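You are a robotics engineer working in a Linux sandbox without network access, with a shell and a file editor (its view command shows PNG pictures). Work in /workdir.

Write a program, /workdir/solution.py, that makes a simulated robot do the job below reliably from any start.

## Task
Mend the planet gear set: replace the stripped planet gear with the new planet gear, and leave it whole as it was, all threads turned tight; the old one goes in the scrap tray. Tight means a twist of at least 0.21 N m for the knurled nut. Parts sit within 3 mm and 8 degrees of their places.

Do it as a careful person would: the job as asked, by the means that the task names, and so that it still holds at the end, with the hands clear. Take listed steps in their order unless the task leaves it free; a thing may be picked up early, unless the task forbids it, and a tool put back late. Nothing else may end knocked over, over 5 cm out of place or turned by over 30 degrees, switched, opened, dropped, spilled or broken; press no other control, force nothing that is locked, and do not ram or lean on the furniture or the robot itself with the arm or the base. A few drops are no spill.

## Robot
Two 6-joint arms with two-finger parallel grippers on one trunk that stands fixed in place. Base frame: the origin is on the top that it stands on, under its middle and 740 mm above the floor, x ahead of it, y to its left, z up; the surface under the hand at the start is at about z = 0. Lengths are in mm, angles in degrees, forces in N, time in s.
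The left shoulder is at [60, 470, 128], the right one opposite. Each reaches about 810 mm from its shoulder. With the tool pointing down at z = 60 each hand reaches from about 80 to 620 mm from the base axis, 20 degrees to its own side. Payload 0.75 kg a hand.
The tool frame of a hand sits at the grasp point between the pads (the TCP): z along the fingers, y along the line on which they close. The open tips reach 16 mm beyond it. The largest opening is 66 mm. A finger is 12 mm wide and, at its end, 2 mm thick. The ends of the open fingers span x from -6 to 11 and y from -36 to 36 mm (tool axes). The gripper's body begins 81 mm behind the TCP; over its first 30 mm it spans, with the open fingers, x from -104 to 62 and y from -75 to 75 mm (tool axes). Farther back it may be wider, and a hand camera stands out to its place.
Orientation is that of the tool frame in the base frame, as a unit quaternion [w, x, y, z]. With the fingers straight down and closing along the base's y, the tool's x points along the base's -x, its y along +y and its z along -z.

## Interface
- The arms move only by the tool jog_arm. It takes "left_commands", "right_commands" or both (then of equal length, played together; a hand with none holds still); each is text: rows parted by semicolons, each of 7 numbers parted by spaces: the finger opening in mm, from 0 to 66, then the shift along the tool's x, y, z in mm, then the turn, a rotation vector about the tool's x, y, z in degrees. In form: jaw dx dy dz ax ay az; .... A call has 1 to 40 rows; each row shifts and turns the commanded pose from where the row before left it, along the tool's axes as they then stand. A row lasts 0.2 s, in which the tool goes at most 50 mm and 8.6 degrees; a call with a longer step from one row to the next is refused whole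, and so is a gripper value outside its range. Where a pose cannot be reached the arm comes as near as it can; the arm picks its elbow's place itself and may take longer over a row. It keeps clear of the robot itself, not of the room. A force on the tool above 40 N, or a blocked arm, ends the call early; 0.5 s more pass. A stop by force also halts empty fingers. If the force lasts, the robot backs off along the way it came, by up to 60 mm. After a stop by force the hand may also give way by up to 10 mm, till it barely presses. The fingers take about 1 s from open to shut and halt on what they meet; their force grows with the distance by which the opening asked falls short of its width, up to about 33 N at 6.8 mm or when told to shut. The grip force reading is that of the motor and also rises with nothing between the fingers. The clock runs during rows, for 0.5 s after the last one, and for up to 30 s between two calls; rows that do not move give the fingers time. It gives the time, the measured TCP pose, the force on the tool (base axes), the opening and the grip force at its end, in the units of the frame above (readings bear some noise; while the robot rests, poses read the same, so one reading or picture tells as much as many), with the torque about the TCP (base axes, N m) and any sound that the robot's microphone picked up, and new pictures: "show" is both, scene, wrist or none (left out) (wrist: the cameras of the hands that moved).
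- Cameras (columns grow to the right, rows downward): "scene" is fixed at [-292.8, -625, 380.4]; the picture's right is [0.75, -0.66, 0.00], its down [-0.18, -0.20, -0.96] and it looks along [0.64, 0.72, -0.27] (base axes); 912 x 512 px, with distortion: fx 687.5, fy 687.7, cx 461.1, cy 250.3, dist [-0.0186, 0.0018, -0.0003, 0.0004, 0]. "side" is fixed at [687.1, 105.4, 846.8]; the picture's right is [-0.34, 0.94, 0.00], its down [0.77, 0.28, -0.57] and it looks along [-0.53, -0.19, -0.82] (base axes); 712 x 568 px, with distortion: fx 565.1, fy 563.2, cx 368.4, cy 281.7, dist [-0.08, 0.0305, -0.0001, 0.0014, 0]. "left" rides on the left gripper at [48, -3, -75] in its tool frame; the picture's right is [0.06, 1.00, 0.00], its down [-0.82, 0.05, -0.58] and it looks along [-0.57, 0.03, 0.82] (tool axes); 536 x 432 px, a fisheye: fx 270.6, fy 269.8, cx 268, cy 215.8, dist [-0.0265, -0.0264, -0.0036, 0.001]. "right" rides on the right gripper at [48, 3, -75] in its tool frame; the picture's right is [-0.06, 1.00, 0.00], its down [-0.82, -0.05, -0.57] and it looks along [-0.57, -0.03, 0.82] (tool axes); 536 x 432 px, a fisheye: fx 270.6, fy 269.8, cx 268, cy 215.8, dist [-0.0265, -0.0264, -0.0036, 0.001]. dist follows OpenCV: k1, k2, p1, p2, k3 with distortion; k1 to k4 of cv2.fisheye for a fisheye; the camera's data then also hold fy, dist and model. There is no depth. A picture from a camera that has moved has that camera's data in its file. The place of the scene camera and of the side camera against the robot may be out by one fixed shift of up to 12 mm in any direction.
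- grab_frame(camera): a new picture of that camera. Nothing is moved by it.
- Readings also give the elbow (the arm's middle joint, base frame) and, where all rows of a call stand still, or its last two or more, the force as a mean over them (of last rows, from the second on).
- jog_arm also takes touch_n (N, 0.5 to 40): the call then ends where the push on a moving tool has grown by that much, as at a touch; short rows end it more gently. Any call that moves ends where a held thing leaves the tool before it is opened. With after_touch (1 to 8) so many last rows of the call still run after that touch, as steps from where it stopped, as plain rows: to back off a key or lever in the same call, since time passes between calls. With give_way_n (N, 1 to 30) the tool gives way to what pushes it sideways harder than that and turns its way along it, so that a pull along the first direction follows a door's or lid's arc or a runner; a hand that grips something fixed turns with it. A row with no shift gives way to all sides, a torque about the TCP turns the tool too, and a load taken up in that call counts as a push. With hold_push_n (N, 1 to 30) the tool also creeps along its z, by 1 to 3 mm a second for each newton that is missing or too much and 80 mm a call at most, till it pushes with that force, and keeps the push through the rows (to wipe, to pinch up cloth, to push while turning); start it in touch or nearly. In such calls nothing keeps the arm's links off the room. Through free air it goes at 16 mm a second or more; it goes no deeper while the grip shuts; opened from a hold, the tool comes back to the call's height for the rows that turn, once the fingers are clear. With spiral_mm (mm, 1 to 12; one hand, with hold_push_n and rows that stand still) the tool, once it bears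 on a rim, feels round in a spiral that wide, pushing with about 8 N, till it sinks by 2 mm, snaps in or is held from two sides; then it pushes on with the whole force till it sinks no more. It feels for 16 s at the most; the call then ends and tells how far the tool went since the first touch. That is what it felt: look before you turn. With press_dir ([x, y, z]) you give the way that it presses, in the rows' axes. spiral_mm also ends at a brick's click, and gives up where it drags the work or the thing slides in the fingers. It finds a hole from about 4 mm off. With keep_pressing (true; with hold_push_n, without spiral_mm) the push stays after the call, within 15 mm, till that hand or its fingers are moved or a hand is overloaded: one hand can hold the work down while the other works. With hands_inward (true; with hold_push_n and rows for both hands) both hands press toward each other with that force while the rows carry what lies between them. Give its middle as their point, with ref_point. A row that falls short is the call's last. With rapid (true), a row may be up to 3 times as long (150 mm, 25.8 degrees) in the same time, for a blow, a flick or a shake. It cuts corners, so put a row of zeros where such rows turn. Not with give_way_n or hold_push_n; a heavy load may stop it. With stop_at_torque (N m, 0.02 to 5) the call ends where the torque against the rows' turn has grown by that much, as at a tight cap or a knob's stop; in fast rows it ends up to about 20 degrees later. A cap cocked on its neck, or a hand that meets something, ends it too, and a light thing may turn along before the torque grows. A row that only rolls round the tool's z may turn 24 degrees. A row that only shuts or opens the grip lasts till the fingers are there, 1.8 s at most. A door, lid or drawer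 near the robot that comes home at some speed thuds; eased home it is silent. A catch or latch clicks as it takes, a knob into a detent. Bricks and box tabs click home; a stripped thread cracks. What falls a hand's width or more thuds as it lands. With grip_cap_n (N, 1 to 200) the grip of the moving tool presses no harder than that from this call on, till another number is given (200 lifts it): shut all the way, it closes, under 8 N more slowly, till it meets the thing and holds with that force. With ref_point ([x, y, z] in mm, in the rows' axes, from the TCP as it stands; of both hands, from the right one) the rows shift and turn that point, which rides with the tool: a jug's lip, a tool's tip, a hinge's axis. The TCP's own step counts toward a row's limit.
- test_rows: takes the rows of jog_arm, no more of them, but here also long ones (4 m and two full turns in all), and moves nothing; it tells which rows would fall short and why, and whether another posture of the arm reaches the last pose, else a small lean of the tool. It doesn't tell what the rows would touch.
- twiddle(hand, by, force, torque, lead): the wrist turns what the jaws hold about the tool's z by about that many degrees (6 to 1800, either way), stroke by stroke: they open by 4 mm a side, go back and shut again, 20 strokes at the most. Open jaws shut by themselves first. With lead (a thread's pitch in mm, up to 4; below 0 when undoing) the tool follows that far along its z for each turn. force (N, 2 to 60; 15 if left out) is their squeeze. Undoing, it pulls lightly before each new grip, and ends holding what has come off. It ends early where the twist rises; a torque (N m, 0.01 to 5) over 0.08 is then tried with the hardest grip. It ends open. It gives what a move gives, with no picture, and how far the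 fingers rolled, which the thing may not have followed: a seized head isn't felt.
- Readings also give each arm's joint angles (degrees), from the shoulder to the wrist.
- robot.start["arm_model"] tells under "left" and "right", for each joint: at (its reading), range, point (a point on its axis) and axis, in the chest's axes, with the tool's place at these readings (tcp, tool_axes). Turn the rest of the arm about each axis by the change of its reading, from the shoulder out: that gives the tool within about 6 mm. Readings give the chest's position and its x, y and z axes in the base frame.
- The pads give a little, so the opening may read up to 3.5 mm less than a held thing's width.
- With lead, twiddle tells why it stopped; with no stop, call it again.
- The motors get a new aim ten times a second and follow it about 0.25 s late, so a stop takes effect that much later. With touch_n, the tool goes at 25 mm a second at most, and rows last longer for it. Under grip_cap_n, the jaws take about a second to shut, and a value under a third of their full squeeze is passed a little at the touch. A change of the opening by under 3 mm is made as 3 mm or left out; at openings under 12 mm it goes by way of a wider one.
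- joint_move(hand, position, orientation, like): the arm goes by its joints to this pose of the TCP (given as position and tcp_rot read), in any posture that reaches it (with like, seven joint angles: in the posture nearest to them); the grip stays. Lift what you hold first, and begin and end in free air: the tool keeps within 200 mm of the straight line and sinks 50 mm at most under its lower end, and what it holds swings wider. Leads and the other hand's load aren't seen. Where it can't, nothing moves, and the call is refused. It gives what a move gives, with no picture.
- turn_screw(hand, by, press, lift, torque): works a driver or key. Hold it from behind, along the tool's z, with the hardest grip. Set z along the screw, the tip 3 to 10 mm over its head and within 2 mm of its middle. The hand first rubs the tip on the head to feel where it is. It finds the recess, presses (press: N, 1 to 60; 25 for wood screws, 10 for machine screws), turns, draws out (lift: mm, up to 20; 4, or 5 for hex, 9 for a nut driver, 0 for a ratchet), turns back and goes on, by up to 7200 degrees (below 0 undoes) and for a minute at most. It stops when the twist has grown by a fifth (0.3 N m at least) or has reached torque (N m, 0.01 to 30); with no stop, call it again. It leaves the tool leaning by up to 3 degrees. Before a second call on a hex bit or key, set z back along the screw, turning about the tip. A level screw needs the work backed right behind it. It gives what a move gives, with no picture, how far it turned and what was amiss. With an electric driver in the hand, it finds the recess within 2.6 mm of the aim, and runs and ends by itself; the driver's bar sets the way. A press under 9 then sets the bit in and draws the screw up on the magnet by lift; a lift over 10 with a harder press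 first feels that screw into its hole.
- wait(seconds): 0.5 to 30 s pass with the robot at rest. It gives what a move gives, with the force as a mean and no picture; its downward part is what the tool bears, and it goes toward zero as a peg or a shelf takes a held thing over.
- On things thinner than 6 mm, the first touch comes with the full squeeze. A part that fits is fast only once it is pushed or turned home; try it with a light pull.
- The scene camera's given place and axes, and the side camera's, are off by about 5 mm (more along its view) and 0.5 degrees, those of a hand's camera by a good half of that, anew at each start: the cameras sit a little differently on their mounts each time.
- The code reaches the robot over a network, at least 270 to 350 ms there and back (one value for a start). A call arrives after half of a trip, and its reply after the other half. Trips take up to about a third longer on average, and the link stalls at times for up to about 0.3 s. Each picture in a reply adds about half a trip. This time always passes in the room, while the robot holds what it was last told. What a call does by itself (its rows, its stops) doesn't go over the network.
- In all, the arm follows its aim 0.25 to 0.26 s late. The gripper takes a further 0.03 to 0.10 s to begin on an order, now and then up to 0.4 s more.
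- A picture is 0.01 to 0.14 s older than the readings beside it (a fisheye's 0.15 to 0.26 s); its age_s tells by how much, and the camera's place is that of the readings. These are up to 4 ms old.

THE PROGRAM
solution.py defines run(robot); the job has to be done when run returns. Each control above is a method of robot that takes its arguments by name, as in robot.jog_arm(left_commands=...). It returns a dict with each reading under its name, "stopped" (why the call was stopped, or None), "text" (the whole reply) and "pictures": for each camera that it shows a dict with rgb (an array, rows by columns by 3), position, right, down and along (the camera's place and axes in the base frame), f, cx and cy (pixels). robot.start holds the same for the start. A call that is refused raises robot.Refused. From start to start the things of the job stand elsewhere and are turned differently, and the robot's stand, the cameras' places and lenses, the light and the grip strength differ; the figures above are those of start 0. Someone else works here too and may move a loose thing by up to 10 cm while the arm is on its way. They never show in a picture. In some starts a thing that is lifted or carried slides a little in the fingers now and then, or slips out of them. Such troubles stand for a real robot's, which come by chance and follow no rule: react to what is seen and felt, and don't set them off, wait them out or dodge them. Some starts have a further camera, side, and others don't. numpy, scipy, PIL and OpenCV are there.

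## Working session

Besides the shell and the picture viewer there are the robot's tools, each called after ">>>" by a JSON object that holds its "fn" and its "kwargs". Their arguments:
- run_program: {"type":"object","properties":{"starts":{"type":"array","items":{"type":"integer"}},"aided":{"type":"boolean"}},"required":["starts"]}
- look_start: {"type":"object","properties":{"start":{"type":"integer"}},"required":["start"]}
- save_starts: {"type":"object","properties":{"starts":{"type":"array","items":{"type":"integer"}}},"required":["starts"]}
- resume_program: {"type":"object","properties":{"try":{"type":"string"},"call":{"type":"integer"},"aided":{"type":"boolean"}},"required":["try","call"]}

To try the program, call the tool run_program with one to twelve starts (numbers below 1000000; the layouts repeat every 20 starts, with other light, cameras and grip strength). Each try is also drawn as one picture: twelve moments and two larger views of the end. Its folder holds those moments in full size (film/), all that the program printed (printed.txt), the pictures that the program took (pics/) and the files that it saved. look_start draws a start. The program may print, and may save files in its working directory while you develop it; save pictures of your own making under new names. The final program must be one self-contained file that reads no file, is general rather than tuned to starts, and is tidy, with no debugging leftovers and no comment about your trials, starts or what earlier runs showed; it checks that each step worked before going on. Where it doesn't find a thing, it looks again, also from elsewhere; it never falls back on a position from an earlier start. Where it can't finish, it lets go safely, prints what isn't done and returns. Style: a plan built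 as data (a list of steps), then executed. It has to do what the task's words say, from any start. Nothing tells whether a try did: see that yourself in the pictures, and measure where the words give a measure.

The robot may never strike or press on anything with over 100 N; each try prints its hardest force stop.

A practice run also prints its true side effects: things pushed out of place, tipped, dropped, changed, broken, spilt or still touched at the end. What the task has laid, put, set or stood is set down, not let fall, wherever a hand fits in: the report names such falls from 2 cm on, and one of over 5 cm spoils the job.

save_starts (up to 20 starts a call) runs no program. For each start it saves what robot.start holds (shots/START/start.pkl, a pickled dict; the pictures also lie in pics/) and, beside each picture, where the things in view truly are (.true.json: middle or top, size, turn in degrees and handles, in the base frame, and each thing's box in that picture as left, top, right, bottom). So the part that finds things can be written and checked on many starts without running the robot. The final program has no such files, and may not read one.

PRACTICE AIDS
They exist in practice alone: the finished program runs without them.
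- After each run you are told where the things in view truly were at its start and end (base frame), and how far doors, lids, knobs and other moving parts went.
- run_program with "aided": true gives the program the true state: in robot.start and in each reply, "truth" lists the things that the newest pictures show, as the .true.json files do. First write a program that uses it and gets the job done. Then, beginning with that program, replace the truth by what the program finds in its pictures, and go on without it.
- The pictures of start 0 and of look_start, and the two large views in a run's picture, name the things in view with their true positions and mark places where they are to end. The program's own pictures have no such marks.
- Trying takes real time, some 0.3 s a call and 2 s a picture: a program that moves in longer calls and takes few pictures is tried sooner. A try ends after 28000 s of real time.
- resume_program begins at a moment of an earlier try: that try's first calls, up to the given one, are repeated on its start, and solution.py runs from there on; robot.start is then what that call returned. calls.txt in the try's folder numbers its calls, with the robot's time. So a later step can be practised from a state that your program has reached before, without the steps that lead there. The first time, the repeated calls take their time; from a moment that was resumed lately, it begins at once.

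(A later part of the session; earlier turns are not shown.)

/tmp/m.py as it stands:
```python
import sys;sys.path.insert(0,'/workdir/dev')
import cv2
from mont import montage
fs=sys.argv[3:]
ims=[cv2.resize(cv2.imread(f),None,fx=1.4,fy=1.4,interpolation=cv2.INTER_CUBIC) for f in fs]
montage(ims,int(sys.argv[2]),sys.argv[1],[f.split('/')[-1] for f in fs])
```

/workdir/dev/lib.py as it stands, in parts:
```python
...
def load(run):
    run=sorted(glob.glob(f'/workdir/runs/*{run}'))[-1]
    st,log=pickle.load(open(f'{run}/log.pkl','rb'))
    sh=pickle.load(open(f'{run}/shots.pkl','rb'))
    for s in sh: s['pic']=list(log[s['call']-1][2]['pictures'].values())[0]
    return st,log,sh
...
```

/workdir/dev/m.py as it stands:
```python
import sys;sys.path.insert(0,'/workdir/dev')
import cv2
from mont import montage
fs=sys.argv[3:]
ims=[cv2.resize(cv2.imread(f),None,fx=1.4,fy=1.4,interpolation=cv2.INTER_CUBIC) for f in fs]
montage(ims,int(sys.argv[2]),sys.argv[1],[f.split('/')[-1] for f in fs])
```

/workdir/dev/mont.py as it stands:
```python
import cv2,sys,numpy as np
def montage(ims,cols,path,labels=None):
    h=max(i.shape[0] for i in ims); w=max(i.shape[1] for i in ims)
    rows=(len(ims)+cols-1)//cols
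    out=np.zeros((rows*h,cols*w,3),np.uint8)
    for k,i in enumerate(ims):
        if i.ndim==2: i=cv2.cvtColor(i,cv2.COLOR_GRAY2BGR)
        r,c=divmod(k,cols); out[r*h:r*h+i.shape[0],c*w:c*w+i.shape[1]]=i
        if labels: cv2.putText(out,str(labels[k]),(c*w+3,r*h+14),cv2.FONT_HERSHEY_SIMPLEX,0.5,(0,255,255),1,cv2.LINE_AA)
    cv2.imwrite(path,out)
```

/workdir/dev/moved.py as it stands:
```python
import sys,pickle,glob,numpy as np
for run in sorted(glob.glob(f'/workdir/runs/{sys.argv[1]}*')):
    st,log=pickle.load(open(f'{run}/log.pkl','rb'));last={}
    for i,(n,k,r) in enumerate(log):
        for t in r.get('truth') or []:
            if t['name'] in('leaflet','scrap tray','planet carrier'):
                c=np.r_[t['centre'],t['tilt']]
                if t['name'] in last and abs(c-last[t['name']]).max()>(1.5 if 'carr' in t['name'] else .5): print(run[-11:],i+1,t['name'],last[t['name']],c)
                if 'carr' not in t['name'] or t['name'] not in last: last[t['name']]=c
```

>>> {"fn": "run_program", "kwargs": {"starts": [40,41,42,46,48,49,50,54,57,58,53,55], "aided": true}}

```text
start 40: the program ran to its end; ended at 699 s after 356 calls; force stops 0; side effects: none; picture: runs/013_start40/film.png
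truly, at the start (base frame, mm): planet gear middle [334.0, -80.0, 53.0], turned -90.0 degrees; planet gear middle [283.0, -51.0, 53.0], turned -90.0 degrees; planet gear middle [134.0, -170.0, 7.0], turned 123.0 degrees; gear retainer middle [308.0, -80.0, 67.0], turned -90.0 degrees; brass collar middle [300.0, -80.0, 78.0], turned -90.0 degrees; knurled nut middle [300.0, -80.0, 89.0], turned -90.0 degrees; stripped planet gear middle [283.0, -110.0, 53.0], turned -90.0 degrees; scrap scrap tray top [280.0, 150.0, 4.0], turned -90.0 degrees; planet carrier middle [300.0, -80.0, 55.0], turned -90.0 degrees; scrap tray middle [280.0, 150.0, 18.0], turned -90.0 degrees; leaflet middle [590.0, 0.0, 133.0], turned -82.0 degrees
truly, at the end (base frame, mm): planet gear middle [334.0, -81.0, 53.0], turned -91.0 degrees; planet gear middle [284.0, -51.0, 53.0], turned -91.0 degrees; planet gear middle [283.0, -109.0, 53.0], turned 138.0 degrees; gear retainer middle [309.0, -80.0, 67.0], turned -92.0 degrees; brass collar middle [300.0, -80.0, 78.0], turned -92.0 degrees; knurled nut middle [300.0, -80.0, 89.0], turned 72.0 degrees; stripped planet gear middle [281.0, 145.0, 11.0], turned -16.0 degrees; scrap scrap tray top [280.0, 150.0, 4.0], turned -90.0 degrees; scrap tray middle [280.0, 150.0, 18.0], turned -90.0 degrees; planet carrier middle [300.0, -80.0, 55.0], turned -91.0 degrees
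The gear set is mended.

start 41: the program ran to its end; ended at 763 s after 382 calls; force stops 0; side effects: none; picture: runs/013_start41/film.png
truly, at the start (base frame, mm): planet gear middle [334.0, -80.0, 53.0], turned -90.0 degrees; planet gear middle [283.0, -51.0, 53.0], turned -90.0 degrees; planet gear middle [118.0, -125.0, 7.0], turned 105.0 degrees; gear retainer middle [308.0, -80.0, 67.0], turned -90.0 degrees; brass collar middle [300.0, -80.0, 78.0], turned -90.0 degrees; knurled nut middle [300.0, -80.0, 89.0], turned -90.0 degrees; stripped planet gear middle [283.0, -110.0, 53.0], turned -90.0 degrees; scrap scrap tray top [280.0, 150.0, 4.0], turned -90.0 degrees; scrap tray middle [280.0, 150.0, 18.0], turned -90.0 degrees; leaflet middle [479.0, -208.0, 133.0], turned -92.0 degrees; planet carrier middle [300.0, -80.0, 55.0], turned -90.0 degrees
truly, at the end (base frame, mm): planet gear middle [334.0, -81.0, 53.0], turned -91.0 degrees; planet gear middle [283.0, -51.0, 53.0], turned -91.0 degrees; planet gear middle [283.0, -109.0, 53.0], turned -77.0 degrees; gear retainer middle [309.0, -80.0, 67.0], turned -92.0 degrees; brass collar middle [300.0, -80.0, 78.0], turned -93.0 degrees; knurled nut middle [300.0, -80.0, 89.0], turned 54.0 degrees; stripped planet gear middle [274.0, 147.0, 11.0], turned -17.0 degrees; scrap scrap tray top [280.0, 150.0, 4.0], turned -90.0 degrees; scrap tray middle [280.0, 150.0, 18.0], turned -90.0 degrees; leaflet middle [479.0, -208.0, 133.0], turned -92.0 degrees; planet carrier middle [300.0, -80.0, 55.0], turned -91.0 degrees
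The gear set is mended.

start 42: the program ran to its end; ended at 712 s after 350 calls; force stops 0; side effects: none; picture: runs/013_start42/film.png
truly, at the start (base frame, mm): planet gear middle [184.0, 20.0, 53.0], turned -90.0 degrees; planet gear middle [133.0, 49.0, 53.0], turned -90.0 degrees; planet gear middle [101.0, -199.0, 7.0], turned -79.0 degrees; gear retainer middle [159.0, 20.0, 67.0], turned -90.0 degrees; brass collar middle [150.0, 20.0, 78.0], turned -90.0 degrees; knurled nut middle [150.0, 20.0, 89.0], turned -90.0 degrees; stripped planet gear middle [133.0, -9.0, 53.0], turned -90.0 degrees; scrap scrap tray top [130.0, 250.0, 4.0], turned -90.0 degrees; leaflet middle [392.0, 66.0, 133.0], turned -92.0 degrees; planet carrier middle [150.0, 20.0, 55.0], turned -90.0 degrees; scrap tray middle [130.0, 250.0, 18.0], turned -90.0 degrees
truly, at the end (base frame, mm): planet gear middle [184.0, 19.0, 53.0], turned -91.0 degrees; planet gear middle [134.0, 50.0, 53.0], turned -91.0 degrees; planet gear middle [132.0, -9.0, 53.0], turned -125.0 degrees; gear retainer middle [159.0, 20.0, 67.0], turned -92.0 degrees; brass collar middle [150.0, 20.0, 78.0], turned -94.0 degrees; knurled nut middle [150.0, 20.0, 89.0], turned 72.0 degrees; stripped planet gear middle [137.0, 243.0, 11.0], turned -150.0 degrees; scrap scrap tray top [130.0, 250.0, 4.0], turned -90.0 degrees; scrap tray middle [130.0, 250.0, 18.0], turned -90.0 degrees; leaflet middle [392.0, 66.0, 133.0], turned -92.0 degrees; planet carrier middle [150.0, 20.0, 55.0], turned -91.0 degrees
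The gear set is mended.

start 46: the program ran to its end; ended at 1139 s after 384 calls; force stops 1, the hardest at 56 N; side effects: none; picture: runs/013_start46/film.png
truly, at the start (base frame, mm): planet gear middle [184.0, 20.0, 53.0], turned -90.0 degrees; planet gear middle [133.0, 49.0, 53.0], turned -90.0 degrees; planet gear middle [258.0, -247.0, 7.0], turned 96.0 degrees; gear retainer middle [159.0, 20.0, 67.0], turned -90.0 degrees; brass collar middle [150.0, 20.0, 78.0], turned -90.0 degrees; knurled nut middle [150.0, 20.0, 89.0], turned -90.0 degrees; stripped planet gear middle [133.0, -9.0, 53.0], turned -90.0 degrees; scrap scrap tray top [130.0, 250.0, 4.0], turned -90.0 degrees; leaflet middle [353.0, 97.0, 133.0], turned -82.0 degrees; planet carrier middle [150.0, 20.0, 55.0], turned -90.0 degrees; scrap tray middle [130.0, 250.0, 18.0], turned -90.0 degrees
truly, at the end (base frame, mm): planet gear middle [184.0, 20.0, 53.0], turned -90.0 degrees; planet gear middle [133.0, 49.0, 53.0], turned -90.0 degrees; planet gear middle [258.0, -247.0, 7.0], turned 96.0 degrees; gear retainer middle [88.0, -165.0, 7.0], turned -90.0 degrees; brass collar middle [221.0, -89.0, 5.0], turned -90.0 degrees; knurled nut middle [151.0, -96.0, 6.0], turned -70.0 degrees; stripped planet gear middle [137.0, 305.0, 26.0], turned -154.0 degrees; scrap scrap tray top [130.0, 250.0, 4.0], turned -90.0 degrees; scrap tray middle [130.0, 250.0, 18.0], turned -90.0 degrees; leaflet middle [356.0, 103.0, 133.0], turned -83.0 degrees; planet carrier middle [150.0, 20.0, 55.0], turned -90.0 degrees
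Trouble when trying to put the stripped gear in the scrap tray: stopped in row 14 (left hand): the force on the tool passed its limit at 56 N (the readings are from after the stop); the commanded pose is now the measured one
Trouble when trying to lay down what the hand holds: there is no room on the bench for the old gear
Trouble when trying to lay down what the hand holds: there is no room on the bench for the old gear
Trouble when trying to lay down what the hand holds: there is no room on the bench for the old gear
Trouble when trying to lay down what the hand holds: there is no room on the bench for the old gear
Trouble when trying to put the stripped gear in the scrap tray: the old gear is nowhere to be seen
Trouble when trying to put the stripped gear in the scrap tray: the old gear is nowhere to be seen
Trouble when trying to put the stripped gear in the scrap tray: the old gear is nowhere to be seen
Not done: put the stripped gear in the scrap tray; put the new gear on its pin; put the retainer back; put the collar back; screw the nut on; turn the nut tight; take the hands clear.

start 48: the program ran to its end; ended at 740 s after 357 calls; force stops 0; side effects: none; picture: runs/013_start48/film.png
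truly, at the start (base frame, mm): planet gear middle [184.0, 20.0, 53.0], turned -90.0 degrees; planet gear middle [133.0, 49.0, 53.0], turned -90.0 degrees; planet gear middle [190.0, -115.0, 7.0], turned 58.0 degrees; gear retainer middle [159.0, 20.0, 67.0], turned -90.0 degrees; brass collar middle [150.0, 20.0, 78.0], turned -90.0 degrees; knurled nut middle [150.0, 20.0, 89.0], turned -90.0 degrees; stripped planet gear middle [133.0, -9.0, 53.0], turned -90.0 degrees; scrap scrap tray top [130.0, 250.0, 4.0], turned -90.0 degrees; leaflet middle [432.0, -60.0, 133.0], turned -94.0 degrees; planet carrier middle [150.0, 20.0, 55.0], turned -90.0 degrees; scrap tray middle [130.0, 250.0, 18.0], turned -90.0 degrees
truly, at the end (base frame, mm): planet gear middle [184.0, 19.0, 53.0], turned -91.0 degrees; planet gear middle [133.0, 50.0, 53.0], turned -91.0 degrees; planet gear middle [132.0, -9.0, 53.0], turned 27.0 degrees; gear retainer middle [158.0, 20.0, 67.0], turned -92.0 degrees; brass collar middle [150.0, 20.0, 78.0], turned -92.0 degrees; knurled nut middle [150.0, 20.0, 89.0], turned 116.0 degrees; stripped planet gear middle [131.0, 245.0, 11.0], turned -149.0 degrees; scrap scrap tray top [130.0, 250.0, 4.0], turned -90.0 degrees; scrap tray middle [130.0, 250.0, 18.0], turned -90.0 degrees; leaflet middle [432.0, -60.0, 133.0], turned -94.0 degrees; planet carrier middle [150.0, 20.0, 55.0], turned -91.0 degrees
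The gear set is mended.

start 49: the program ran to its end; ended at 2035 s after 639 calls; force stops 0; side effects: none; picture: runs/013_start49/film.png
truly, at the start (base frame, mm): planet gear middle [184.0, 20.0, 53.0], turned -90.0 degrees; planet gear middle [133.0, 49.0, 53.0], turned -90.0 degrees; planet gear middle [214.0, -192.0, 7.0], turned -90.0 degrees; gear retainer middle [159.0, 20.0, 67.0], turned -90.0 degrees; brass collar middle [150.0, 20.0, 78.0], turned -90.0 degrees; knurled nut middle [150.0, 20.0, 89.0], turned -90.0 degrees; stripped planet gear middle [133.0, -9.0, 53.0], turned -90.0 degrees; scrap scrap tray top [130.0, 250.0, 4.0], turned -90.0 degrees; leaflet middle [394.0, 15.0, 133.0], turned -83.0 degrees; planet carrier middle [150.0, 20.0, 55.0], turned -90.0 degrees; scrap tray middle [130.0, 250.0, 18.0], turned -90.0 degrees
truly, at the end (base frame, mm): planet gear middle [184.0, 20.0, 53.0], turned -90.0 degrees; planet gear middle [133.0, 49.0, 53.0], turned -90.0 degrees; planet gear middle [214.0, -192.0, 7.0], turned -90.0 degrees; gear retainer middle [158.0, 23.0, 67.0], turned -66.0 degrees; brass collar middle [219.0, -89.0, 5.0], turned -105.0 degrees; knurled nut middle [149.0, -95.0, 6.0], turned -80.0 degrees; stripped planet gear middle [133.0, -10.0, 53.0], turned -90.0 degrees; scrap scrap tray top [130.0, 250.0, 4.0], turned -90.0 degrees; scrap tray middle [130.0, 250.0, 18.0], turned -90.0 degrees; planet carrier middle [150.0, 20.0, 55.0], turned -90.0 degrees; leaflet middle [394.0, 15.0, 133.0], turned -83.0 degrees
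Trouble when trying to take the retainer off: stopped in row 6 (right hand): the held thing left the tool; the commanded pose is now the measured one
Trouble when trying to take the retainer off: the retainer is not where it seems to be
Trouble when trying to take the retainer off: the retainer is not where it seems to be
Trouble when trying to take the retainer off: the retainer is nowhere to be seen
Not done: take the retainer off; put the stripped gear in the scrap tray; put the new gear on its pin; put the retainer back; put the collar back; screw the nut on; turn the nut tight; take the hands clear.

start 50: the program ran to its end; ended at 740 s after 344 calls; force stops 0; side effects: none; picture: runs/013_start50/film.png
truly, at the start (base frame, mm): planet gear middle [184.0, 20.0, 53.0], turned -90.0 degrees; planet gear middle [133.0, 49.0, 53.0], turned -90.0 degrees; planet gear middle [86.0, -145.0, 7.0], turned 90.0 degrees; gear retainer middle [158.0, 20.0, 67.0], turned -90.0 degrees; brass collar middle [150.0, 20.0, 78.0], turned -90.0 degrees; knurled nut middle [150.0, 20.0, 89.0], turned -90.0 degrees; stripped planet gear middle [133.0, -9.0, 53.0], turned -90.0 degrees; scrap scrap tray top [130.0, 250.0, 4.0], turned -90.0 degrees; leaflet middle [381.0, 108.0, 133.0], turned -97.0 degrees; planet carrier middle [150.0, 20.0, 55.0], turned -90.0 degrees; scrap tray middle [130.0, 250.0, 18.0], turned -90.0 degrees
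truly, at the end (base frame, mm): planet gear middle [184.0, 19.0, 53.0], turned -91.0 degrees; planet gear middle [134.0, 50.0, 53.0], turned -91.0 degrees; planet gear middle [133.0, -9.0, 53.0], turned 105.0 degrees; gear retainer middle [159.0, 20.0, 67.0], turned -92.0 degrees; brass collar middle [150.0, 20.0, 78.0], turned -107.0 degrees; knurled nut middle [150.0, 20.0, 89.0], turned 97.0 degrees; stripped planet gear middle [128.0, 243.0, 11.0], turned -150.0 degrees; scrap scrap tray top [130.0, 250.0, 4.0], turned -90.0 degrees; scrap tray middle [130.0, 250.0, 18.0], turned -90.0 degrees; leaflet middle [381.0, 108.0, 133.0], turned -97.0 degrees; planet carrier middle [150.0, 20.0, 55.0], turned -91.0 degrees
The gear set is mended.

start 54: the program ran to its end; ended at 733 s after 359 calls; force stops 0; side effects: none; picture: runs/013_start54/film.png
truly, at the start (base frame, mm): planet gear middle [334.0, 20.0, 53.0], turned -90.0 degrees; planet gear middle [283.0, 49.0, 53.0], turned -90.0 degrees; planet gear middle [241.0, -248.0, 7.0], turned -58.0 degrees; gear retainer middle [309.0, 20.0, 67.0], turned -90.0 degrees; brass collar middle [300.0, 20.0, 78.0], turned -90.0 degrees; knurled nut middle [300.0, 20.0, 89.0], turned -90.0 degrees; stripped planet gear middle [283.0, -10.0, 53.0], turned -90.0 degrees; scrap scrap tray top [280.0, 250.0, 4.0], turned -90.0 degrees; planet carrier middle [300.0, 20.0, 55.0], turned -90.0 degrees; scrap tray middle [280.0, 250.0, 18.0], turned -90.0 degrees; leaflet middle [548.0, 7.0, 133.0], turned -89.0 degrees
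truly, at the end (base frame, mm): planet gear middle [334.0, 19.0, 53.0], turned -91.0 degrees; planet gear middle [283.0, 49.0, 53.0], turned -91.0 degrees; planet gear middle [282.0, -9.0, 53.0], turned -88.0 degrees; gear retainer middle [309.0, 20.0, 67.0], turned -92.0 degrees; brass collar middle [300.0, 20.0, 78.0], turned -92.0 degrees; knurled nut middle [300.0, 20.0, 89.0], turned 38.0 degrees; stripped planet gear middle [255.0, 229.0, 11.0], turned 119.0 degrees; scrap scrap tray top [275.0, 249.0, 4.0], turned -91.0 degrees; scrap tray middle [275.0, 249.0, 18.0], turned -91.0 degrees; planet carrier middle [300.0, 20.0, 55.0], turned -91.0 degrees
The gear set is mended.

start 57: the program ran to its end; ended at 686 s after 335 calls; force stops 0; side effects: none; picture: runs/013_start57/film.png
truly, at the start (base frame, mm): planet gear middle [334.0, 20.0, 53.0], turned -90.0 degrees; planet gear middle [283.0, 49.0, 53.0], turned -90.0 degrees; planet gear middle [122.0, -219.0, 7.0], turned 176.0 degrees; gear retainer middle [308.0, 20.0, 67.0], turned -90.0 degrees; brass collar middle [300.0, 20.0, 78.0], turned -90.0 degrees; knurled nut middle [300.0, 20.0, 89.0], turned -90.0 degrees; stripped planet gear middle [283.0, -9.0, 53.0], turned -90.0 degrees; scrap scrap tray top [280.0, 250.0, 4.0], turned -90.0 degrees; scrap tray middle [280.0, 250.0, 18.0], turned -90.0 degrees; planet carrier middle [300.0, 20.0, 55.0], turned -90.0 degrees; leaflet middle [540.0, 34.0, 133.0], turned -109.0 degrees
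truly, at the end (base frame, mm): planet gear middle [334.0, 19.0, 53.0], turned -91.0 degrees; planet gear middle [283.0, 50.0, 53.0], turned -91.0 degrees; planet gear middle [283.0, -9.0, 53.0], turned -173.0 degrees; gear retainer middle [309.0, 20.0, 67.0], turned -92.0 degrees; brass collar middle [300.0, 20.0, 78.0], turned -92.0 degrees; knurled nut middle [300.0, 20.0, 89.0], turned 161.0 degrees; stripped planet gear middle [279.0, 244.0, 11.0], turned -148.0 degrees; scrap scrap tray top [280.0, 250.0, 4.0], turned -90.0 degrees; scrap tray middle [280.0, 250.0, 18.0], turned -90.0 degrees; planet carrier middle [300.0, 20.0, 55.0], turned -91.0 degrees; leaflet middle [540.0, 34.0, 133.0], turned -109.0 degrees
Trouble when trying to unscrew the nut: stopped in row 18 (left hand): the held thing left the tool; the commanded pose is now the measured one
The gear set is mended.

start 58: the program ran to its end; ended at 706 s after 347 calls; force stops 0; side effects: none; picture: runs/013_start58/film.png
truly, at the start (base frame, mm): planet gear middle [184.0, 20.0, 53.0], turned -90.0 degrees; planet gear middle [133.0, 49.0, 53.0], turned -90.0 degrees; planet gear middle [134.0, -115.0, 7.0], turned -95.0 degrees; gear retainer middle [159.0, 20.0, 67.0], turned -90.0 degrees; brass collar middle [150.0, 20.0, 78.0], turned -90.0 degrees; knurled nut middle [150.0, 20.0, 89.0], turned -90.0 degrees; stripped planet gear middle [133.0, -9.0, 53.0], turned -90.0 degrees; scrap scrap tray top [130.0, 250.0, 4.0], turned -90.0 degrees; leaflet middle [410.0, 44.0, 133.0], turned -94.0 degrees; planet carrier middle [150.0, 20.0, 55.0], turned -90.0 degrees; scrap tray middle [130.0, 250.0, 18.0], turned -90.0 degrees
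truly, at the end (base frame, mm): planet gear middle [184.0, 19.0, 53.0], turned -91.0 degrees; planet gear middle [133.0, 50.0, 53.0], turned -91.0 degrees; planet gear middle [132.0, -9.0, 53.0], turned -52.0 degrees; gear retainer middle [158.0, 20.0, 67.0], turned -92.0 degrees; brass collar middle [150.0, 20.0, 78.0], turned 145.0 degrees; knurled nut middle [150.0, 20.0, 89.0], turned -123.0 degrees; stripped planet gear middle [118.0, 244.0, 11.0], turned -149.0 degrees; scrap scrap tray top [130.0, 250.0, 4.0], turned -90.0 degrees; scrap tray middle [130.0, 250.0, 18.0], turned -90.0 degrees; leaflet middle [410.0, 44.0, 133.0], turned -94.0 degrees; planet carrier middle [150.0, 20.0, 55.0], turned -91.0 degrees
The gear set is mended.

start 53: the program ran to its end; ended at 811 s after 412 calls; force stops 0; side effects: none; picture: runs/013_start53/film.png
truly, at the start (base frame, mm): planet gear middle [234.0, -30.0, 53.0], turned -90.0 degrees; planet gear middle [183.0, -1.0, 53.0], turned -90.0 degrees; planet gear middle [266.0, -191.0, 7.0], turned -92.0 degrees; gear retainer middle [208.0, -30.0, 67.0], turned -90.0 degrees; brass collar middle [200.0, -30.0, 78.0], turned -90.0 degrees; knurled nut middle [200.0, -30.0, 89.0], turned -90.0 degrees; stripped planet gear middle [183.0, -59.0, 53.0], turned -90.0 degrees; scrap scrap tray top [180.0, 200.0, 4.0], turned -90.0 degrees; leaflet middle [467.0, -111.0, 133.0], turned -86.0 degrees; planet carrier middle [200.0, -30.0, 55.0], turned -90.0 degrees; scrap tray middle [180.0, 200.0, 18.0], turned -90.0 degrees
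truly, at the end (base frame, mm): planet gear middle [234.0, -30.0, 53.0], turned -91.0 degrees; planet gear middle [184.0, 0.0, 53.0], turned -91.0 degrees; planet gear middle [182.0, -59.0, 53.0], turned -18.0 degrees; gear retainer middle [209.0, -30.0, 67.0], turned -92.0 degrees; brass collar middle [200.0, -30.0, 78.0], turned -76.0 degrees; knurled nut middle [200.0, -30.0, 89.0], turned 145.0 degrees; stripped planet gear middle [198.0, 208.0, 11.0], turned 121.0 degrees; scrap scrap tray top [181.0, 200.0, 4.0], turned -90.0 degrees; scrap tray middle [181.0, 200.0, 18.0], turned -90.0 degrees; leaflet middle [467.0, -111.0, 133.0], turned -86.0 degrees; planet carrier middle [200.0, -30.0, 55.0], turned -91.0 degrees
Trouble when trying to put the collar back: the collar does not go on
Trouble when trying to screw the nut on: stopped in row 8 (left hand): the held thing left the tool; the commanded pose is now the measured one
The gear set is mended.

start 55: the program ran to its end; ended at 697 s after 333 calls; force stops 0; side effects: none; picture: runs/013_start55/film.png
truly, at the start (base frame, mm): planet gear middle [184.0, -30.0, 53.0], turned -90.0 degrees; planet gear middle [133.0, -1.0, 53.0], turned -90.0 degrees; planet gear middle [122.0, -190.0, 7.0], turned 145.0 degrees; gear retainer middle [158.0, -30.0, 67.0], turned -90.0 degrees; brass collar middle [150.0, -30.0, 78.0], turned -90.0 degrees; knurled nut middle [150.0, -30.0, 89.0], turned -90.0 degrees; stripped planet gear middle [133.0, -59.0, 53.0], turned -90.0 degrees; scrap scrap tray top [130.0, 200.0, 4.0], turned -90.0 degrees; leaflet middle [424.0, -91.0, 133.0], turned -103.0 degrees; planet carrier middle [150.0, -30.0, 55.0], turned -90.0 degrees; scrap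 tray middle [130.0, 200.0, 18.0], turned -90.0 degrees
truly, at the end (base frame, mm): planet gear middle [184.0, -31.0, 53.0], turned -91.0 degrees; planet gear middle [134.0, 0.0, 53.0], turned -91.0 degrees; planet gear middle [133.0, -59.0, 53.0], turned 113.0 degrees; gear retainer middle [159.0, -30.0, 67.0], turned -92.0 degrees; brass collar middle [150.0, -30.0, 78.0], turned -80.0 degrees; knurled nut middle [150.0, -30.0, 89.0], turned 55.0 degrees; stripped planet gear middle [146.0, 206.0, 11.0], turned 120.0 degrees; scrap scrap tray top [131.0, 200.0, 4.0], turned -90.0 degrees; scrap tray middle [131.0, 200.0, 18.0], turned -90.0 degrees; leaflet middle [424.0, -91.0, 133.0], turned -103.0 degrees; planet carrier middle [150.0, -30.0, 55.0], turned -91.0 degrees
The gear set is mended.
```

```bash
cd /workdir && awk '/> scrap/{f=1} f' runs/013_start46/trace.txt | cut -c1-210 | head -42; for s in 53 54 55 58 42; do echo == $s; grep "spot tray" runs/013_start$s/trace.txt | cut -c1-150; done
```

```text
150 > scrap old gear t=312
150  > pick_up old gear t=312
151   move r[ 88. -316.4 249.5] y0 t0.2 o65.5 g0 F[-5. -3. -5.] q-0.01 miss [ 0.7 -0.2 -0.5] 
153   move l[-15.8 -28.3 201.6] y60 t0.1 o66.1 g0 F[-1. 12. -5.] q0.01 miss [ 0.2 -0.6 1.6] 
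154   move l[-16.6 -28. 99. ] y60 t0.1 o66.1 g0 F[-0. -2. 4.] q-0.02 miss [-0.7 -0.3 2. ] 
155   look [ 0.5 0.6 -0. -0. 0.1 0.4] 0.92 801
155   onpin old gear True [-0.1 -0. 0.5 0.4 -0. -0.1] 0.88 181 l0.89 T[-17. -30. 53.] y-90 t0 f46
156   move l[-15.1 -27. 85.2] y60 t0.3 o57.0 g0 F[ 0. -2. 4.] q0.01 miss [0.8 0.7 1.7] 
157   move l[-15.7 -27.6 66.2] y60 t0.3 o57.0 g0 F[-0. -3. 3.] q-0.00 miss [0.2 0.1 0.7] 
158   look [ 0. -0. 0.2 -0.2 -0. 0. ] 0.83 559
159   jaw 0 l[-15.7 -27.3 65.4] y60 t0.3 o43.0 g33 F[-0. -3. 6.] q0.00 T[-17. -30. 53.] y-89 t0 f46
160   push l[-15.8 -26.8 72.9] y60 t0.3 o43.0 g33 F[ 0. -1. -7.] q0.02 miss [-0.1 0.6 -1.3] T[-17. -29. 60.] y-89 t0 f53
161   look [-0. -0.1 0.1 -0. -0. 0. ] 0.87 376
162   push l[-15.9 -26.1 82.3] y60 t0.3 o43.0 g33 F[-0. 0. -6.] q0.02 miss [-0.2 1.2 -0.7] T[-17. -29. 70.] y-90 t0 f63
163   look [-0.1 -0.2 0. 0. 0. 0. ] 0.92 451
164   push l[-15.3 -26.7 90.6] y60 t0.3 o43.0 g33 F[-0. 1. -6.] q0.01 miss [ 0.4 0.6 -1.3] T[-17. -29. 78.] y-90 t0 f71
165   look [-0.1 -0. -0.1 0.1 -0. 0. ] 0.89 431
167  move l[-15.4 -26.2 198.2] y60 t0.2 o43.0 g33 F[-2. 14. -7.] q0.00 miss [-0. 0.6 -1.8] T[-17. -28. 185.] y-90 t0 f178
168  move l[ -5.6 285.1 200.1] y0 t0.2 o43.0 g33 F[ 2. -7. 3.] q-0.01 miss [1. 1.4 0.1] T[-11. 285. 188.] y-149 t0 f180
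169  move l[ -7.8 283.4 82.6] y0 t0.2 o43.0 g33 F[0. 1. 4.] q0.05 miss [-1.1 -0.3 -0.3] T[-13. 283. 70.] y-149 t0 f63
170  look [0. 0. 0. 0. 0. 0.] 1.00 11
170  spot tray False T[-20. 230. 18.] y-90 t0 f0
171  ## jog_arm ['stopped in row 14 (left hand): the force on the tool passed its limit at 56 N (the readings are from after the stop); the commanded pose is now the measured one']
171  TROUBLE scrap stopped in row 14 (left hand): the force on the tool passed its limit at 56 N (the readings are from after the stop); the commanded pose is now the measured one l[ -6.5 281.7 52.3] y0 t1.1 o4
171 > unload t=367
171  > lay_down t=367
171   TROUBLE lay_down there is no room on the bench for the old gear l[ -6.5 281.7 52.3] y0 t1.1 o43.4 g33 F[-0. -1. 7.] q0.05 T[-11. 281. 41.] y-148 t2 f33
171  TROUBLE unload there is no room on the bench for the old gear l[ -6.5 281.7 52.3] y0 t1.1 o43.4 g33 F[-0. -1. 7.] q0.05 T[-11. 281. 41.] y-148 t2 f33
171 > unload t=367
171  > lay_down t=367
171   TROUBLE lay_down there is no room on the bench for the old gear l[ -6.5 281.7 52.3] y0 t1.1 o43.4 g33 F[-0. -1. 7.] q0.05 T[-11. 281. 41.] y-148 t2 f33
171  TROUBLE unload there is no room on the bench for the old gear l[ -6.5 281.7 52.3] y0 t1.1 o43.4 g33 F[-0. -1. 7.] q0.05 T[-11. 281. 41.] y-148 t2 f33
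171 > unload t=367
171  > lay_down t=367
171   TROUBLE lay_down there is no room on the bench for the old gear l[ -6.5 281.7 52.3] y0 t1.1 o43.4 g33 F[-0. -1. 7.] q0.05 T[-11. 281. 41.] y-148 t2 f33
171  TROUBLE unload there is no room on the bench for the old gear l[ -6.5 281.7 52.3] y0 t1.1 o43.4 g33 F[-0. -1. 7.] q0.05 T[-11. 281. 41.] y-148 t2 f33
171 > unload t=367
171  > lay_down t=367
171   TROUBLE lay_down there is no room on the bench for the old gear l[ -6.5 281.7 52.3] y0 t1.1 o43.4 g33 F[-0. -1. 7.] q0.05 T[-11. 281. 41.] y-148 t2 f33
171  TROUBLE unload there is no room on the bench for the old gear l[ -6.5 281.7 52.3] y0 t1.1 o43.4 g33 F[-0. -1. 7.] q0.05 T[-11. 281. 41.] y-148 t2 f33
171 > release t=367
173  jaw 57 l[ -6.6 282.1 52.5] y0 t1.2 o57.4 g0 F[ 0. -3. 1.] q-0.01 T[-13. 285. 26.] y-154 t52 f-3
== 53
15  spot tray False T[-20. 230. 18.] y-90 t0 f0
15  spot tray True [ -4.6 240. 2.6] -91 0 T[-20. 230. 18.] y-90 t0 f0
176  spot tray False T[-20. 230. 18.] y-90 t0 f0
== 54
15  spot tray True [-43.4 210.9 -0.2] -90 0 T[-20. 230. 18.] y-90 t0 f0
183  spot tray False T[-20. 230. 18.] y-90 t0 f0
== 55
15  spot tray False T[-20. 230. 18.] y-90 t0 f0
15  spot tray True [ -3.7 239.7 2.7] -91 0 T[-20. 230. 18.] y-90 t0 f0
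165  spot tray False T[-20. 230. 18.] y-90 t0 f0
== 58
15  spot tray True [-27.7 225.9 1.8] 0 0 T[-20. 230. 18.] y-90 t0 f0
169  spot tray False T[-20. 230. 18.] y-90 t0 f0
== 42
15  spot tray False T[-20. 230. 18.] y-90 t0 f0
15  spot tray False T[-20. 230. 18.] y-90 t0 f0
15  spot tray True [-15. 224. 0.] -6 0 T[-20. 230. 18.] y-90 t0 f0
174  spot tray False T[-20. 230. 18.] y-90 t0 f0
```

View /workdir/runs/013_start46/map.png

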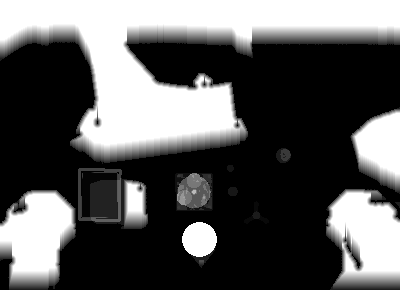

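```bash
cd /workdir && cat dev/lib.py; ls runs/013_start46/pics | head -8; python dev/m.py v/a.png 3 $(ls runs/013_start46/pics/*.png | sed -n '5,9p') $(python - <<'E'
import pickle,glob
sh=pickle.load(open('/workdir/runs/013_start57/shots.pkl','rb'))
print(sorted(glob.glob('/workdir/runs/013_start46/pics/*left.png'))[7])
E
) && python -c "
import cv2;a=cv2.imread('/workdir/v/a.png');cv2.imwrite('/workdir/v/a.png',cv2.resize(a,None,fx=.55,fy=.55,interpolation=cv2.INTER_AREA))"
```

```text
import sys,pickle,glob,time,json
sys.path.insert(0,'/workdir/dev')
for f in ('a_geom','b_model','c_vision','d_arm','e_job'):
    try: exec(compile(open(f'/workdir/src/{f}.py').read(),f'/workdir/src/{f}.py','exec'))
    except FileNotFoundError: pass
from mont import montage
np.set_printoptions(suppress=True,linewidth=200,precision=2)
def crop(rgb,c,w,size=500):
    s=size/w;o=np.array(c)-w/2
    return cv2.warpAffine(rgb[:,:,::-1].astype(np.uint8),np.array([[s,0,-s*o[0]],[0,s,-s*o[1]]]),(size,size),flags=cv2.INTER_CUBIC)
def draw(v,dbg=None,size=400):
    dbg=dbg or [v.debug]
    allp=np.concatenate([d[0] for d in dbg]);c=(allp.min(0)+allp.max(0))/2; w=(allp.max(0)-allp.min(0)).max()+20
    im=crop(v.rgb,c,w,size);s=size/w;o=c-w/2
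    for px,n,m,g in dbg:
        for p,gg in zip(px,g): cv2.circle(im,tuple(int(x*16) for x in (p-o)*s),20,(0,255,255) if gg else (255,0,255),-1,cv2.LINE_AA,4)
    return im
def load(run):
    run=sorted(glob.glob(f'/workdir/runs/*{run}'))[-1]
    st,log=pickle.load(open(f'{run}/log.pkl','rb'))
    sh=pickle.load(open(f'{run}/shots.pkl','rb'))
    for s in sh: s['pic']=list(log[s['call']-1][2]['pictures'].values())[0]
    return st,log,sh
def sview(s):
    v=View(s['pic']);v.pose=s['cam'];v.hide_fingers(s['tool'],s['opening']);return v
000_left.json
000_left.png
000_right.json
000_right.png
000_scene.json
000_scene.png
000_side.json
000_side.png
```

View /workdir/v/a.png

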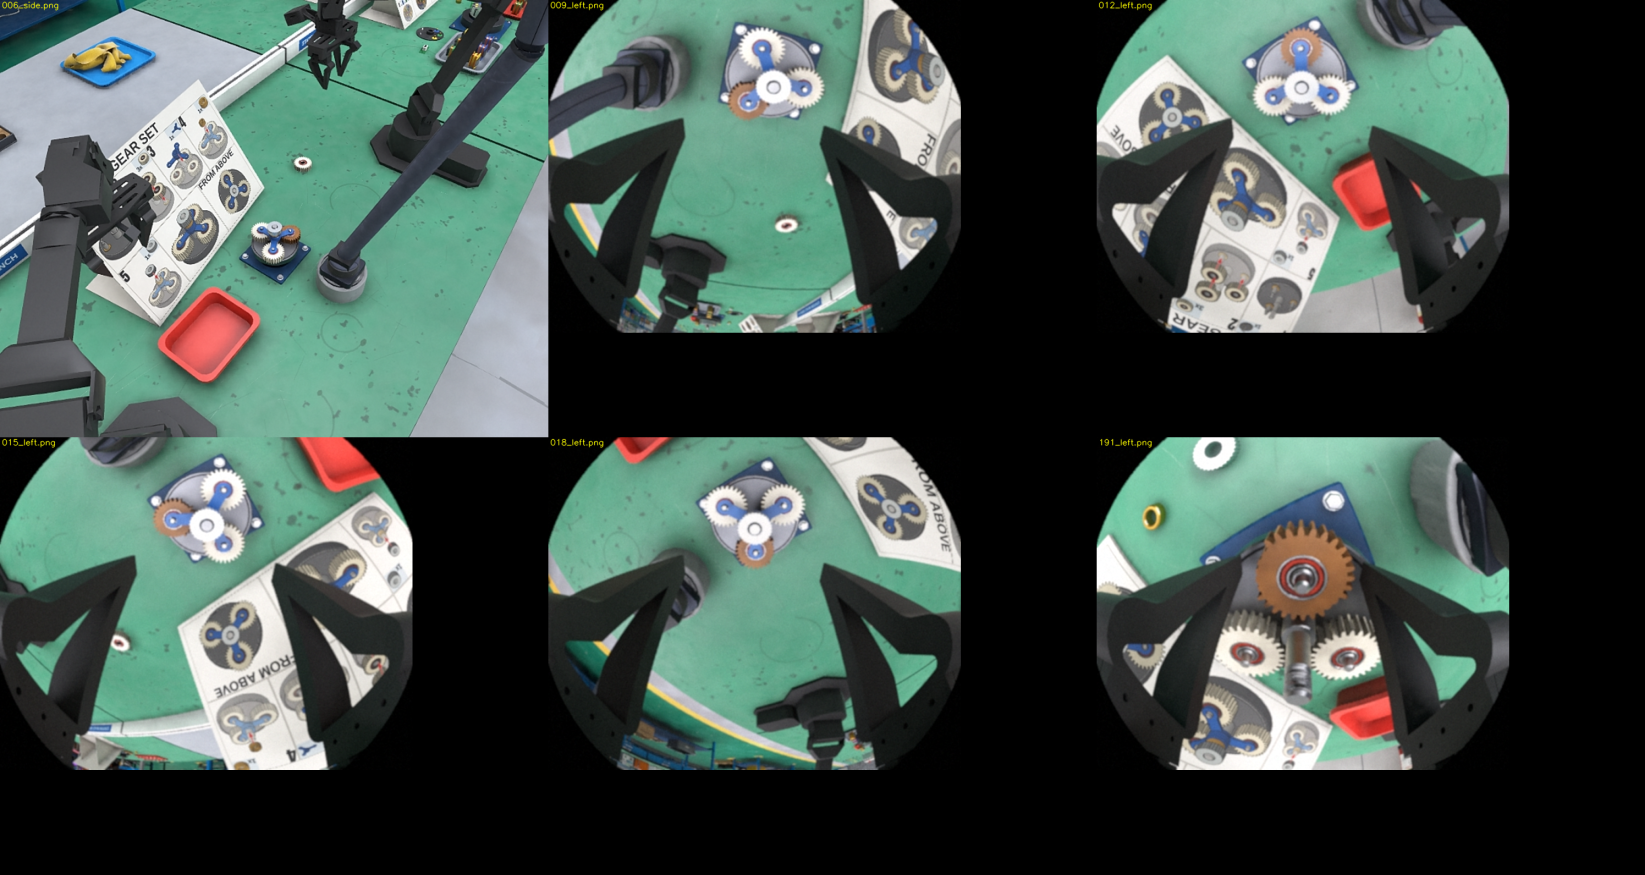

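```bash
cd /workdir && python dev/moved.py 013 2>&1 | cut -c1-200 | tail -25; for s in 49 57 53; do echo == $s; grep -B5 -A1 "## jog_arm.*left the tool" runs/013_start$s/trace.txt | grep -v " look " | sed 's/the commanded pose is now the measured one//' | cut -c1-200; done; awk '/> put_on collar/{f=1} f' runs/013_start53/trace.txt | grep -v " look " | cut -c1-190 | sed -n '8,42p'
```

```text
013_start46 256 leaflet [353.  97. 133.   0.] [355. 100. 133.   0.]
013_start46 317 leaflet [355. 100. 133.   0.] [356. 102. 133.   0.]
013_start46 378 leaflet [356. 102. 133.   0.] [356. 103. 133.   0.]
013_start53 179 scrap tray [180. 200.  18.   0.] [181. 200.  20.   2.]
013_start53 180 scrap tray [181. 200.  20.   2.] [181. 200.  18.   0.]
013_start54 186 scrap tray [280. 250.  18.   0.] [275. 249.  18.   1.]
013_start54 187 scrap tray [275. 249.  18.   1.] [275. 249.  18.   0.]
013_start55 168 scrap tray [130. 200.  18.   0.] [131. 200.  18.   1.]
013_start55 169 scrap tray [131. 200.  18.   1.] [131. 200.  18.   0.]
== 49
141   push r[ 0.8 1.7 105.3] y59 t0.1 o22.5 g33 F[-1. -2. -6.] q0.03 miss [-0.5 -0.4 -0.3] T[ 9. -1. 91.] y-90 t0 f85
143   push r[ 1.1 1.9 112.6] y59 t0.1 o22.5 g33 F[-1. -1. -6.] q0.02 miss [-0.2 -0.2 -1.2] T[ 9. -1. 98.] y-90 t0 f92
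145   ## jog_arm ['stopped in row 6 (right hand): the held thing left the tool; ']
145   TROUBLE pick_up stopped in row 6 (right hand): the held thing left the tool;  r[ 0.8 0.7 121. ] y59 t0.1 o0.0 g26 F[-1. 4. 0.] q0.00 T[ 8. 3. 67.] y-66 t0 f61
== 57
86    push l[ 0.5 1.7 118.4] y82 t0.3 o28.9 g33 F[-0. 2. -6.] q-0.01 miss [ 0. 0.5 -0.1] T[ -1. 1. 107.] y63 t1 f101
88   push l[ 0.3 1.3 118.4] y82 t0.3 o28.9 g33 F[ 2. -3. -4.] q-0.00 miss [-0. 0. -0.9] T[ -1. 1. 107.] y63 t1 f101
89  > lay_down t=200
91   ## jog_arm ['heard: thud', 'stopped in row 18 (left hand): the held thing left the tool; ']
91   TROUBLE lay_down stopped in row 18 (left hand): the held thing left the tool;  l[-107.4 39.5 120.5] y5 t0.2 o0.0 g23 F[-2. 5. -3.] q-0.01 T[-97. 42. 6.] y-11 t0 f0
== 53
312   spot nut True [ 0.7 114.4 0.7] 0 0 T[ 1. 114. 6.] y-6 t0 f0
313   jaw 0 l[ 0.7 114. 18.2] y-60 t0.2 o28.7 g33 F[-2. 3. 4.] q0.02 T[ 0. 114. 6.] y-6 t0 f0
314   push l[ 1. 113.6 26.7] y-60 t0.2 o28.7 g33 F[-0. 2. -7.] q0.02 miss [ 0.3 -0.4 -1.5] T[ 0. 114. 10.] y-7 t0 f5
314  > slide_on nut t=602
315   ## jog_arm ['stopped in row 8 (left hand): the held thing left the tool; ']
315   TROUBLE slide_on stopped in row 8 (left hand): the held thing left the tool;  l[ 0.8 113.1 95. ] y-60 t0.2 o0.0 g27 F[-0. 0. -1.] q0.03 T[ 5. 117. 6.] y-7 t0 f0
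243   move r[ 3.1 -108.7 19. ] y60 t0.1 o33.7 g0 F[-0. 1. 4.] q-0.06 miss [-0.7 0.2 -0.2] 
244   spot collar True [ 3. -110.1 -0. ] 0 0 T[ 2. -110. 5.] y-91 t0 f0
245   jaw 0 r[ 2.9 -109.9 17.2] y60 t0.2 o19.8 g33 F[0. 2. 7.] q-0.01 T[ 2. -110. 5.] y-91 t0 f0
246   push r[ 3. -110.9 26.4] y60 t0.3 o19.8 g33 F[-0. -0. -7.] q0.02 miss [ 0.1 -0.9 -0.8] T[ 2. -111. 14.] y-91 t0 f9
247  > slide_on collar t=493
248   move r[ 3.3 -110.9 119.8] y60 t0.2 o19.8 g33 F[-0. 1. -6.] q-0.01 miss [ 0.4 -0. -0.5] T[ 1. -111. 108.] y-91 t0 f103
249   move r[ 1.3 -1.2 124. ] y75 t0.3 o19.5 g33 F[ -2. -11. -2.] q0.03 miss [ 1.3 -1.3 -1.3] T[ 1. -2. 111.] y-73 t1 f106
250   load [ 0.7 0.1 0.8 0. -0. -0. ] [ 1. -2.5 106.1] 1.00 16 T[ 1. -2. 111.] y-73 t1 f106
251   move r[ 0.1 1.5 118.7] y75 t0.1 o19.5 g33 F[ -3. -12. -2.] q0.03 miss [-0.2 0.7 -1.3] T[ 0. 1. 106.] y-73 t1 f101
252   load [ 0.6 0. 0.9 -0. -0.1 -0. ] [ -0.1 0.8 100.7] 1.00 16 T[ 0. 1. 106.] y-73 t1 f101
253   move r[ 1.9 0.2 116.6] y75 t0.2 o19.5 g33 F[ 3. 13. 2.] q0.01 miss [ 1.6 -0.5 1. ] T[ 1. 0. 104.] y-73 t1 f99
254   push r[ 2. -0.3 126.5] y75 t0.4 o19.5 g32 F[-0. 1. -6.] q-0.04 miss [ 0.1 -0.4 0.4] T[ 1. -1. 114.] y-73 t1 f109
255   load [ 0.6 0.1 0.8 0. -0.1 -0. ] [ 1.5 -1.1 108.4] 1.00 16 T[ 1. -1. 114.] y-73 t1 f109
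256   move r[ 1. 0.7 119.4] y75 t0.2 o19.5 g33 F[1. 2. 4.] q0.00 miss [ 0.7 -0. -0.7] T[ 0. 0. 107.] y-73 t1 f101
257   load [ 0.5 0.1 1. -0. -0.1 -0. ] [ 0.8 -0.1 101.1] 1.00 17 T[ 0. 0. 107.] y-73 t1 f101
258   move r[ -0.5 2. 118.3] y75 t0.0 o19.5 g33 F[ 4. 10. 2.] q0.00 miss [-0.7 1.4 2.6] T[ -1. 1. 106.] y-73 t1 f100
259   push r[ -1. 1.7 126.9] y75 t0.1 o19.5 g33 F[ 0. 1. -6.] q-0.02 miss [-0.6 -0.3 0.6] T[ -2. 1. 114.] y-73 t1 f109
260   load [ 0.6 -0. 0.9 -0. 0.1 -0. ] [ -1.2 1.1 108.8] 1.00 17 T[ -2. 1. 114.] y-73 t1 f109
261   move r[ 2.3 -0.2 119.5] y75 t0.2 o19.5 g33 F[-0. 2. 4.] q0.01 miss [ 2.1 -0.9 -0.6] T[ 2. -1. 107.] y-73 t0 f102
262   load [ 0.7 0.1 0.8 0. -0.1 -0. ] [ 1.9 -1.3 101.3] 1.00 16 T[ 2. -1. 106.] y-73 t1 f101
263   move r[ -0.3 -0.5 115.4] y75 t0.2 o19.5 g33 F[0. 2. 3.] q0.01 miss [-0.6 -1.2 -0.2] T[ -1. -1. 103.] y-73 t0 f98
264   push r[ -1.5 -1.4 125.7] y75 t0.1 o19.5 g34 F[ 0. 0. -7.] q-0.02 miss [-1.3 -1. -0.4] T[ -2. -2. 113.] y-73 t1 f108
265   load [ 0.8 0.1 0.6 0. -0.1 -0. ] [ -1.9 -2.3 107.9] 1.00 17 T[ -2. -2. 113.] y-73 t1 f108
266   move r[ -1.1 1.1 118.7] y75 t0.1 o19.5 g33 F[1. 1. 3.] q-0.02 miss [-1.5 0.2 -1.2] T[ -1. 1. 106.] y-73 t0 f101
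267   load [ 0.8 0.1 0.7 0. -0.1 -0. ] [ -1.3 0.3 100.8] 1.00 17 T[ -1. 1. 106.] y-73 t0 f101
268   move r[ -1.2 0.1 114.9] y75 t0.1 o19.5 g33 F[1. 2. 4.] q0.00 miss [-1.5 -0.7 -0.5] T[ -2. 0. 102.] y-73 t1 f97
269   push r[ -1.5 -1. 125.9] y75 t0.3 o19.5 g33 F[-1. 0. -6.] q-0.01 miss [-0.4 -1.1 -0. ] T[ -2. -1. 113.] y-73 t1 f108
269   TROUBLE slide_on the collar does not go on r[ -1.5 -1. 125.9] y75 t0.3 o19.5 g33 F[-1. 0. -6.] q-0.01 T[ -2. -1. 113.] y-73 t1 f108
269  TROUBLE put_on the collar does not go on r[ -1.5 -1. 125.9] y75 t0.3 o19.5 g33 F[-1. 0. -6.] q-0.01 T[ -2. -1. 113.] y-73 t1 f108
269 > unload t=526
269  > lay_down t=526
271   move r[ 1.9 -111.4 121.4] y75 t0.1 o19.5 g33 F[ 3. 10. -0.] q-0.04 miss [ 0.7 -0.2 0.5] T[ 0. -111. 109.] y-73 t0 f104
272   move r[ -0.5 -112.7 40.1] y75 t0.1 o19.5 g33 F[1. 1. 4.] q-0.03 miss [-1.7 -1.5 0.1] T[ -1. -113. 28.] y-73 t0 f23
274   push r[ 1.7 -112.3 17.3] y75 t0.2 o19.5 g33 F[-1. 2. 17.] q0.02 miss [ 0.5 -1.1 1.9] T[ 1. -113. 5.] y-73 t0 f0
276   jaw 34 r[ 2.4 -112.3 17.5] y75 t0.2 o33.7 g0 F[2. 3. 0.] q-0.04 T[ 1. -113. 5.] y-73 t0 f0
```

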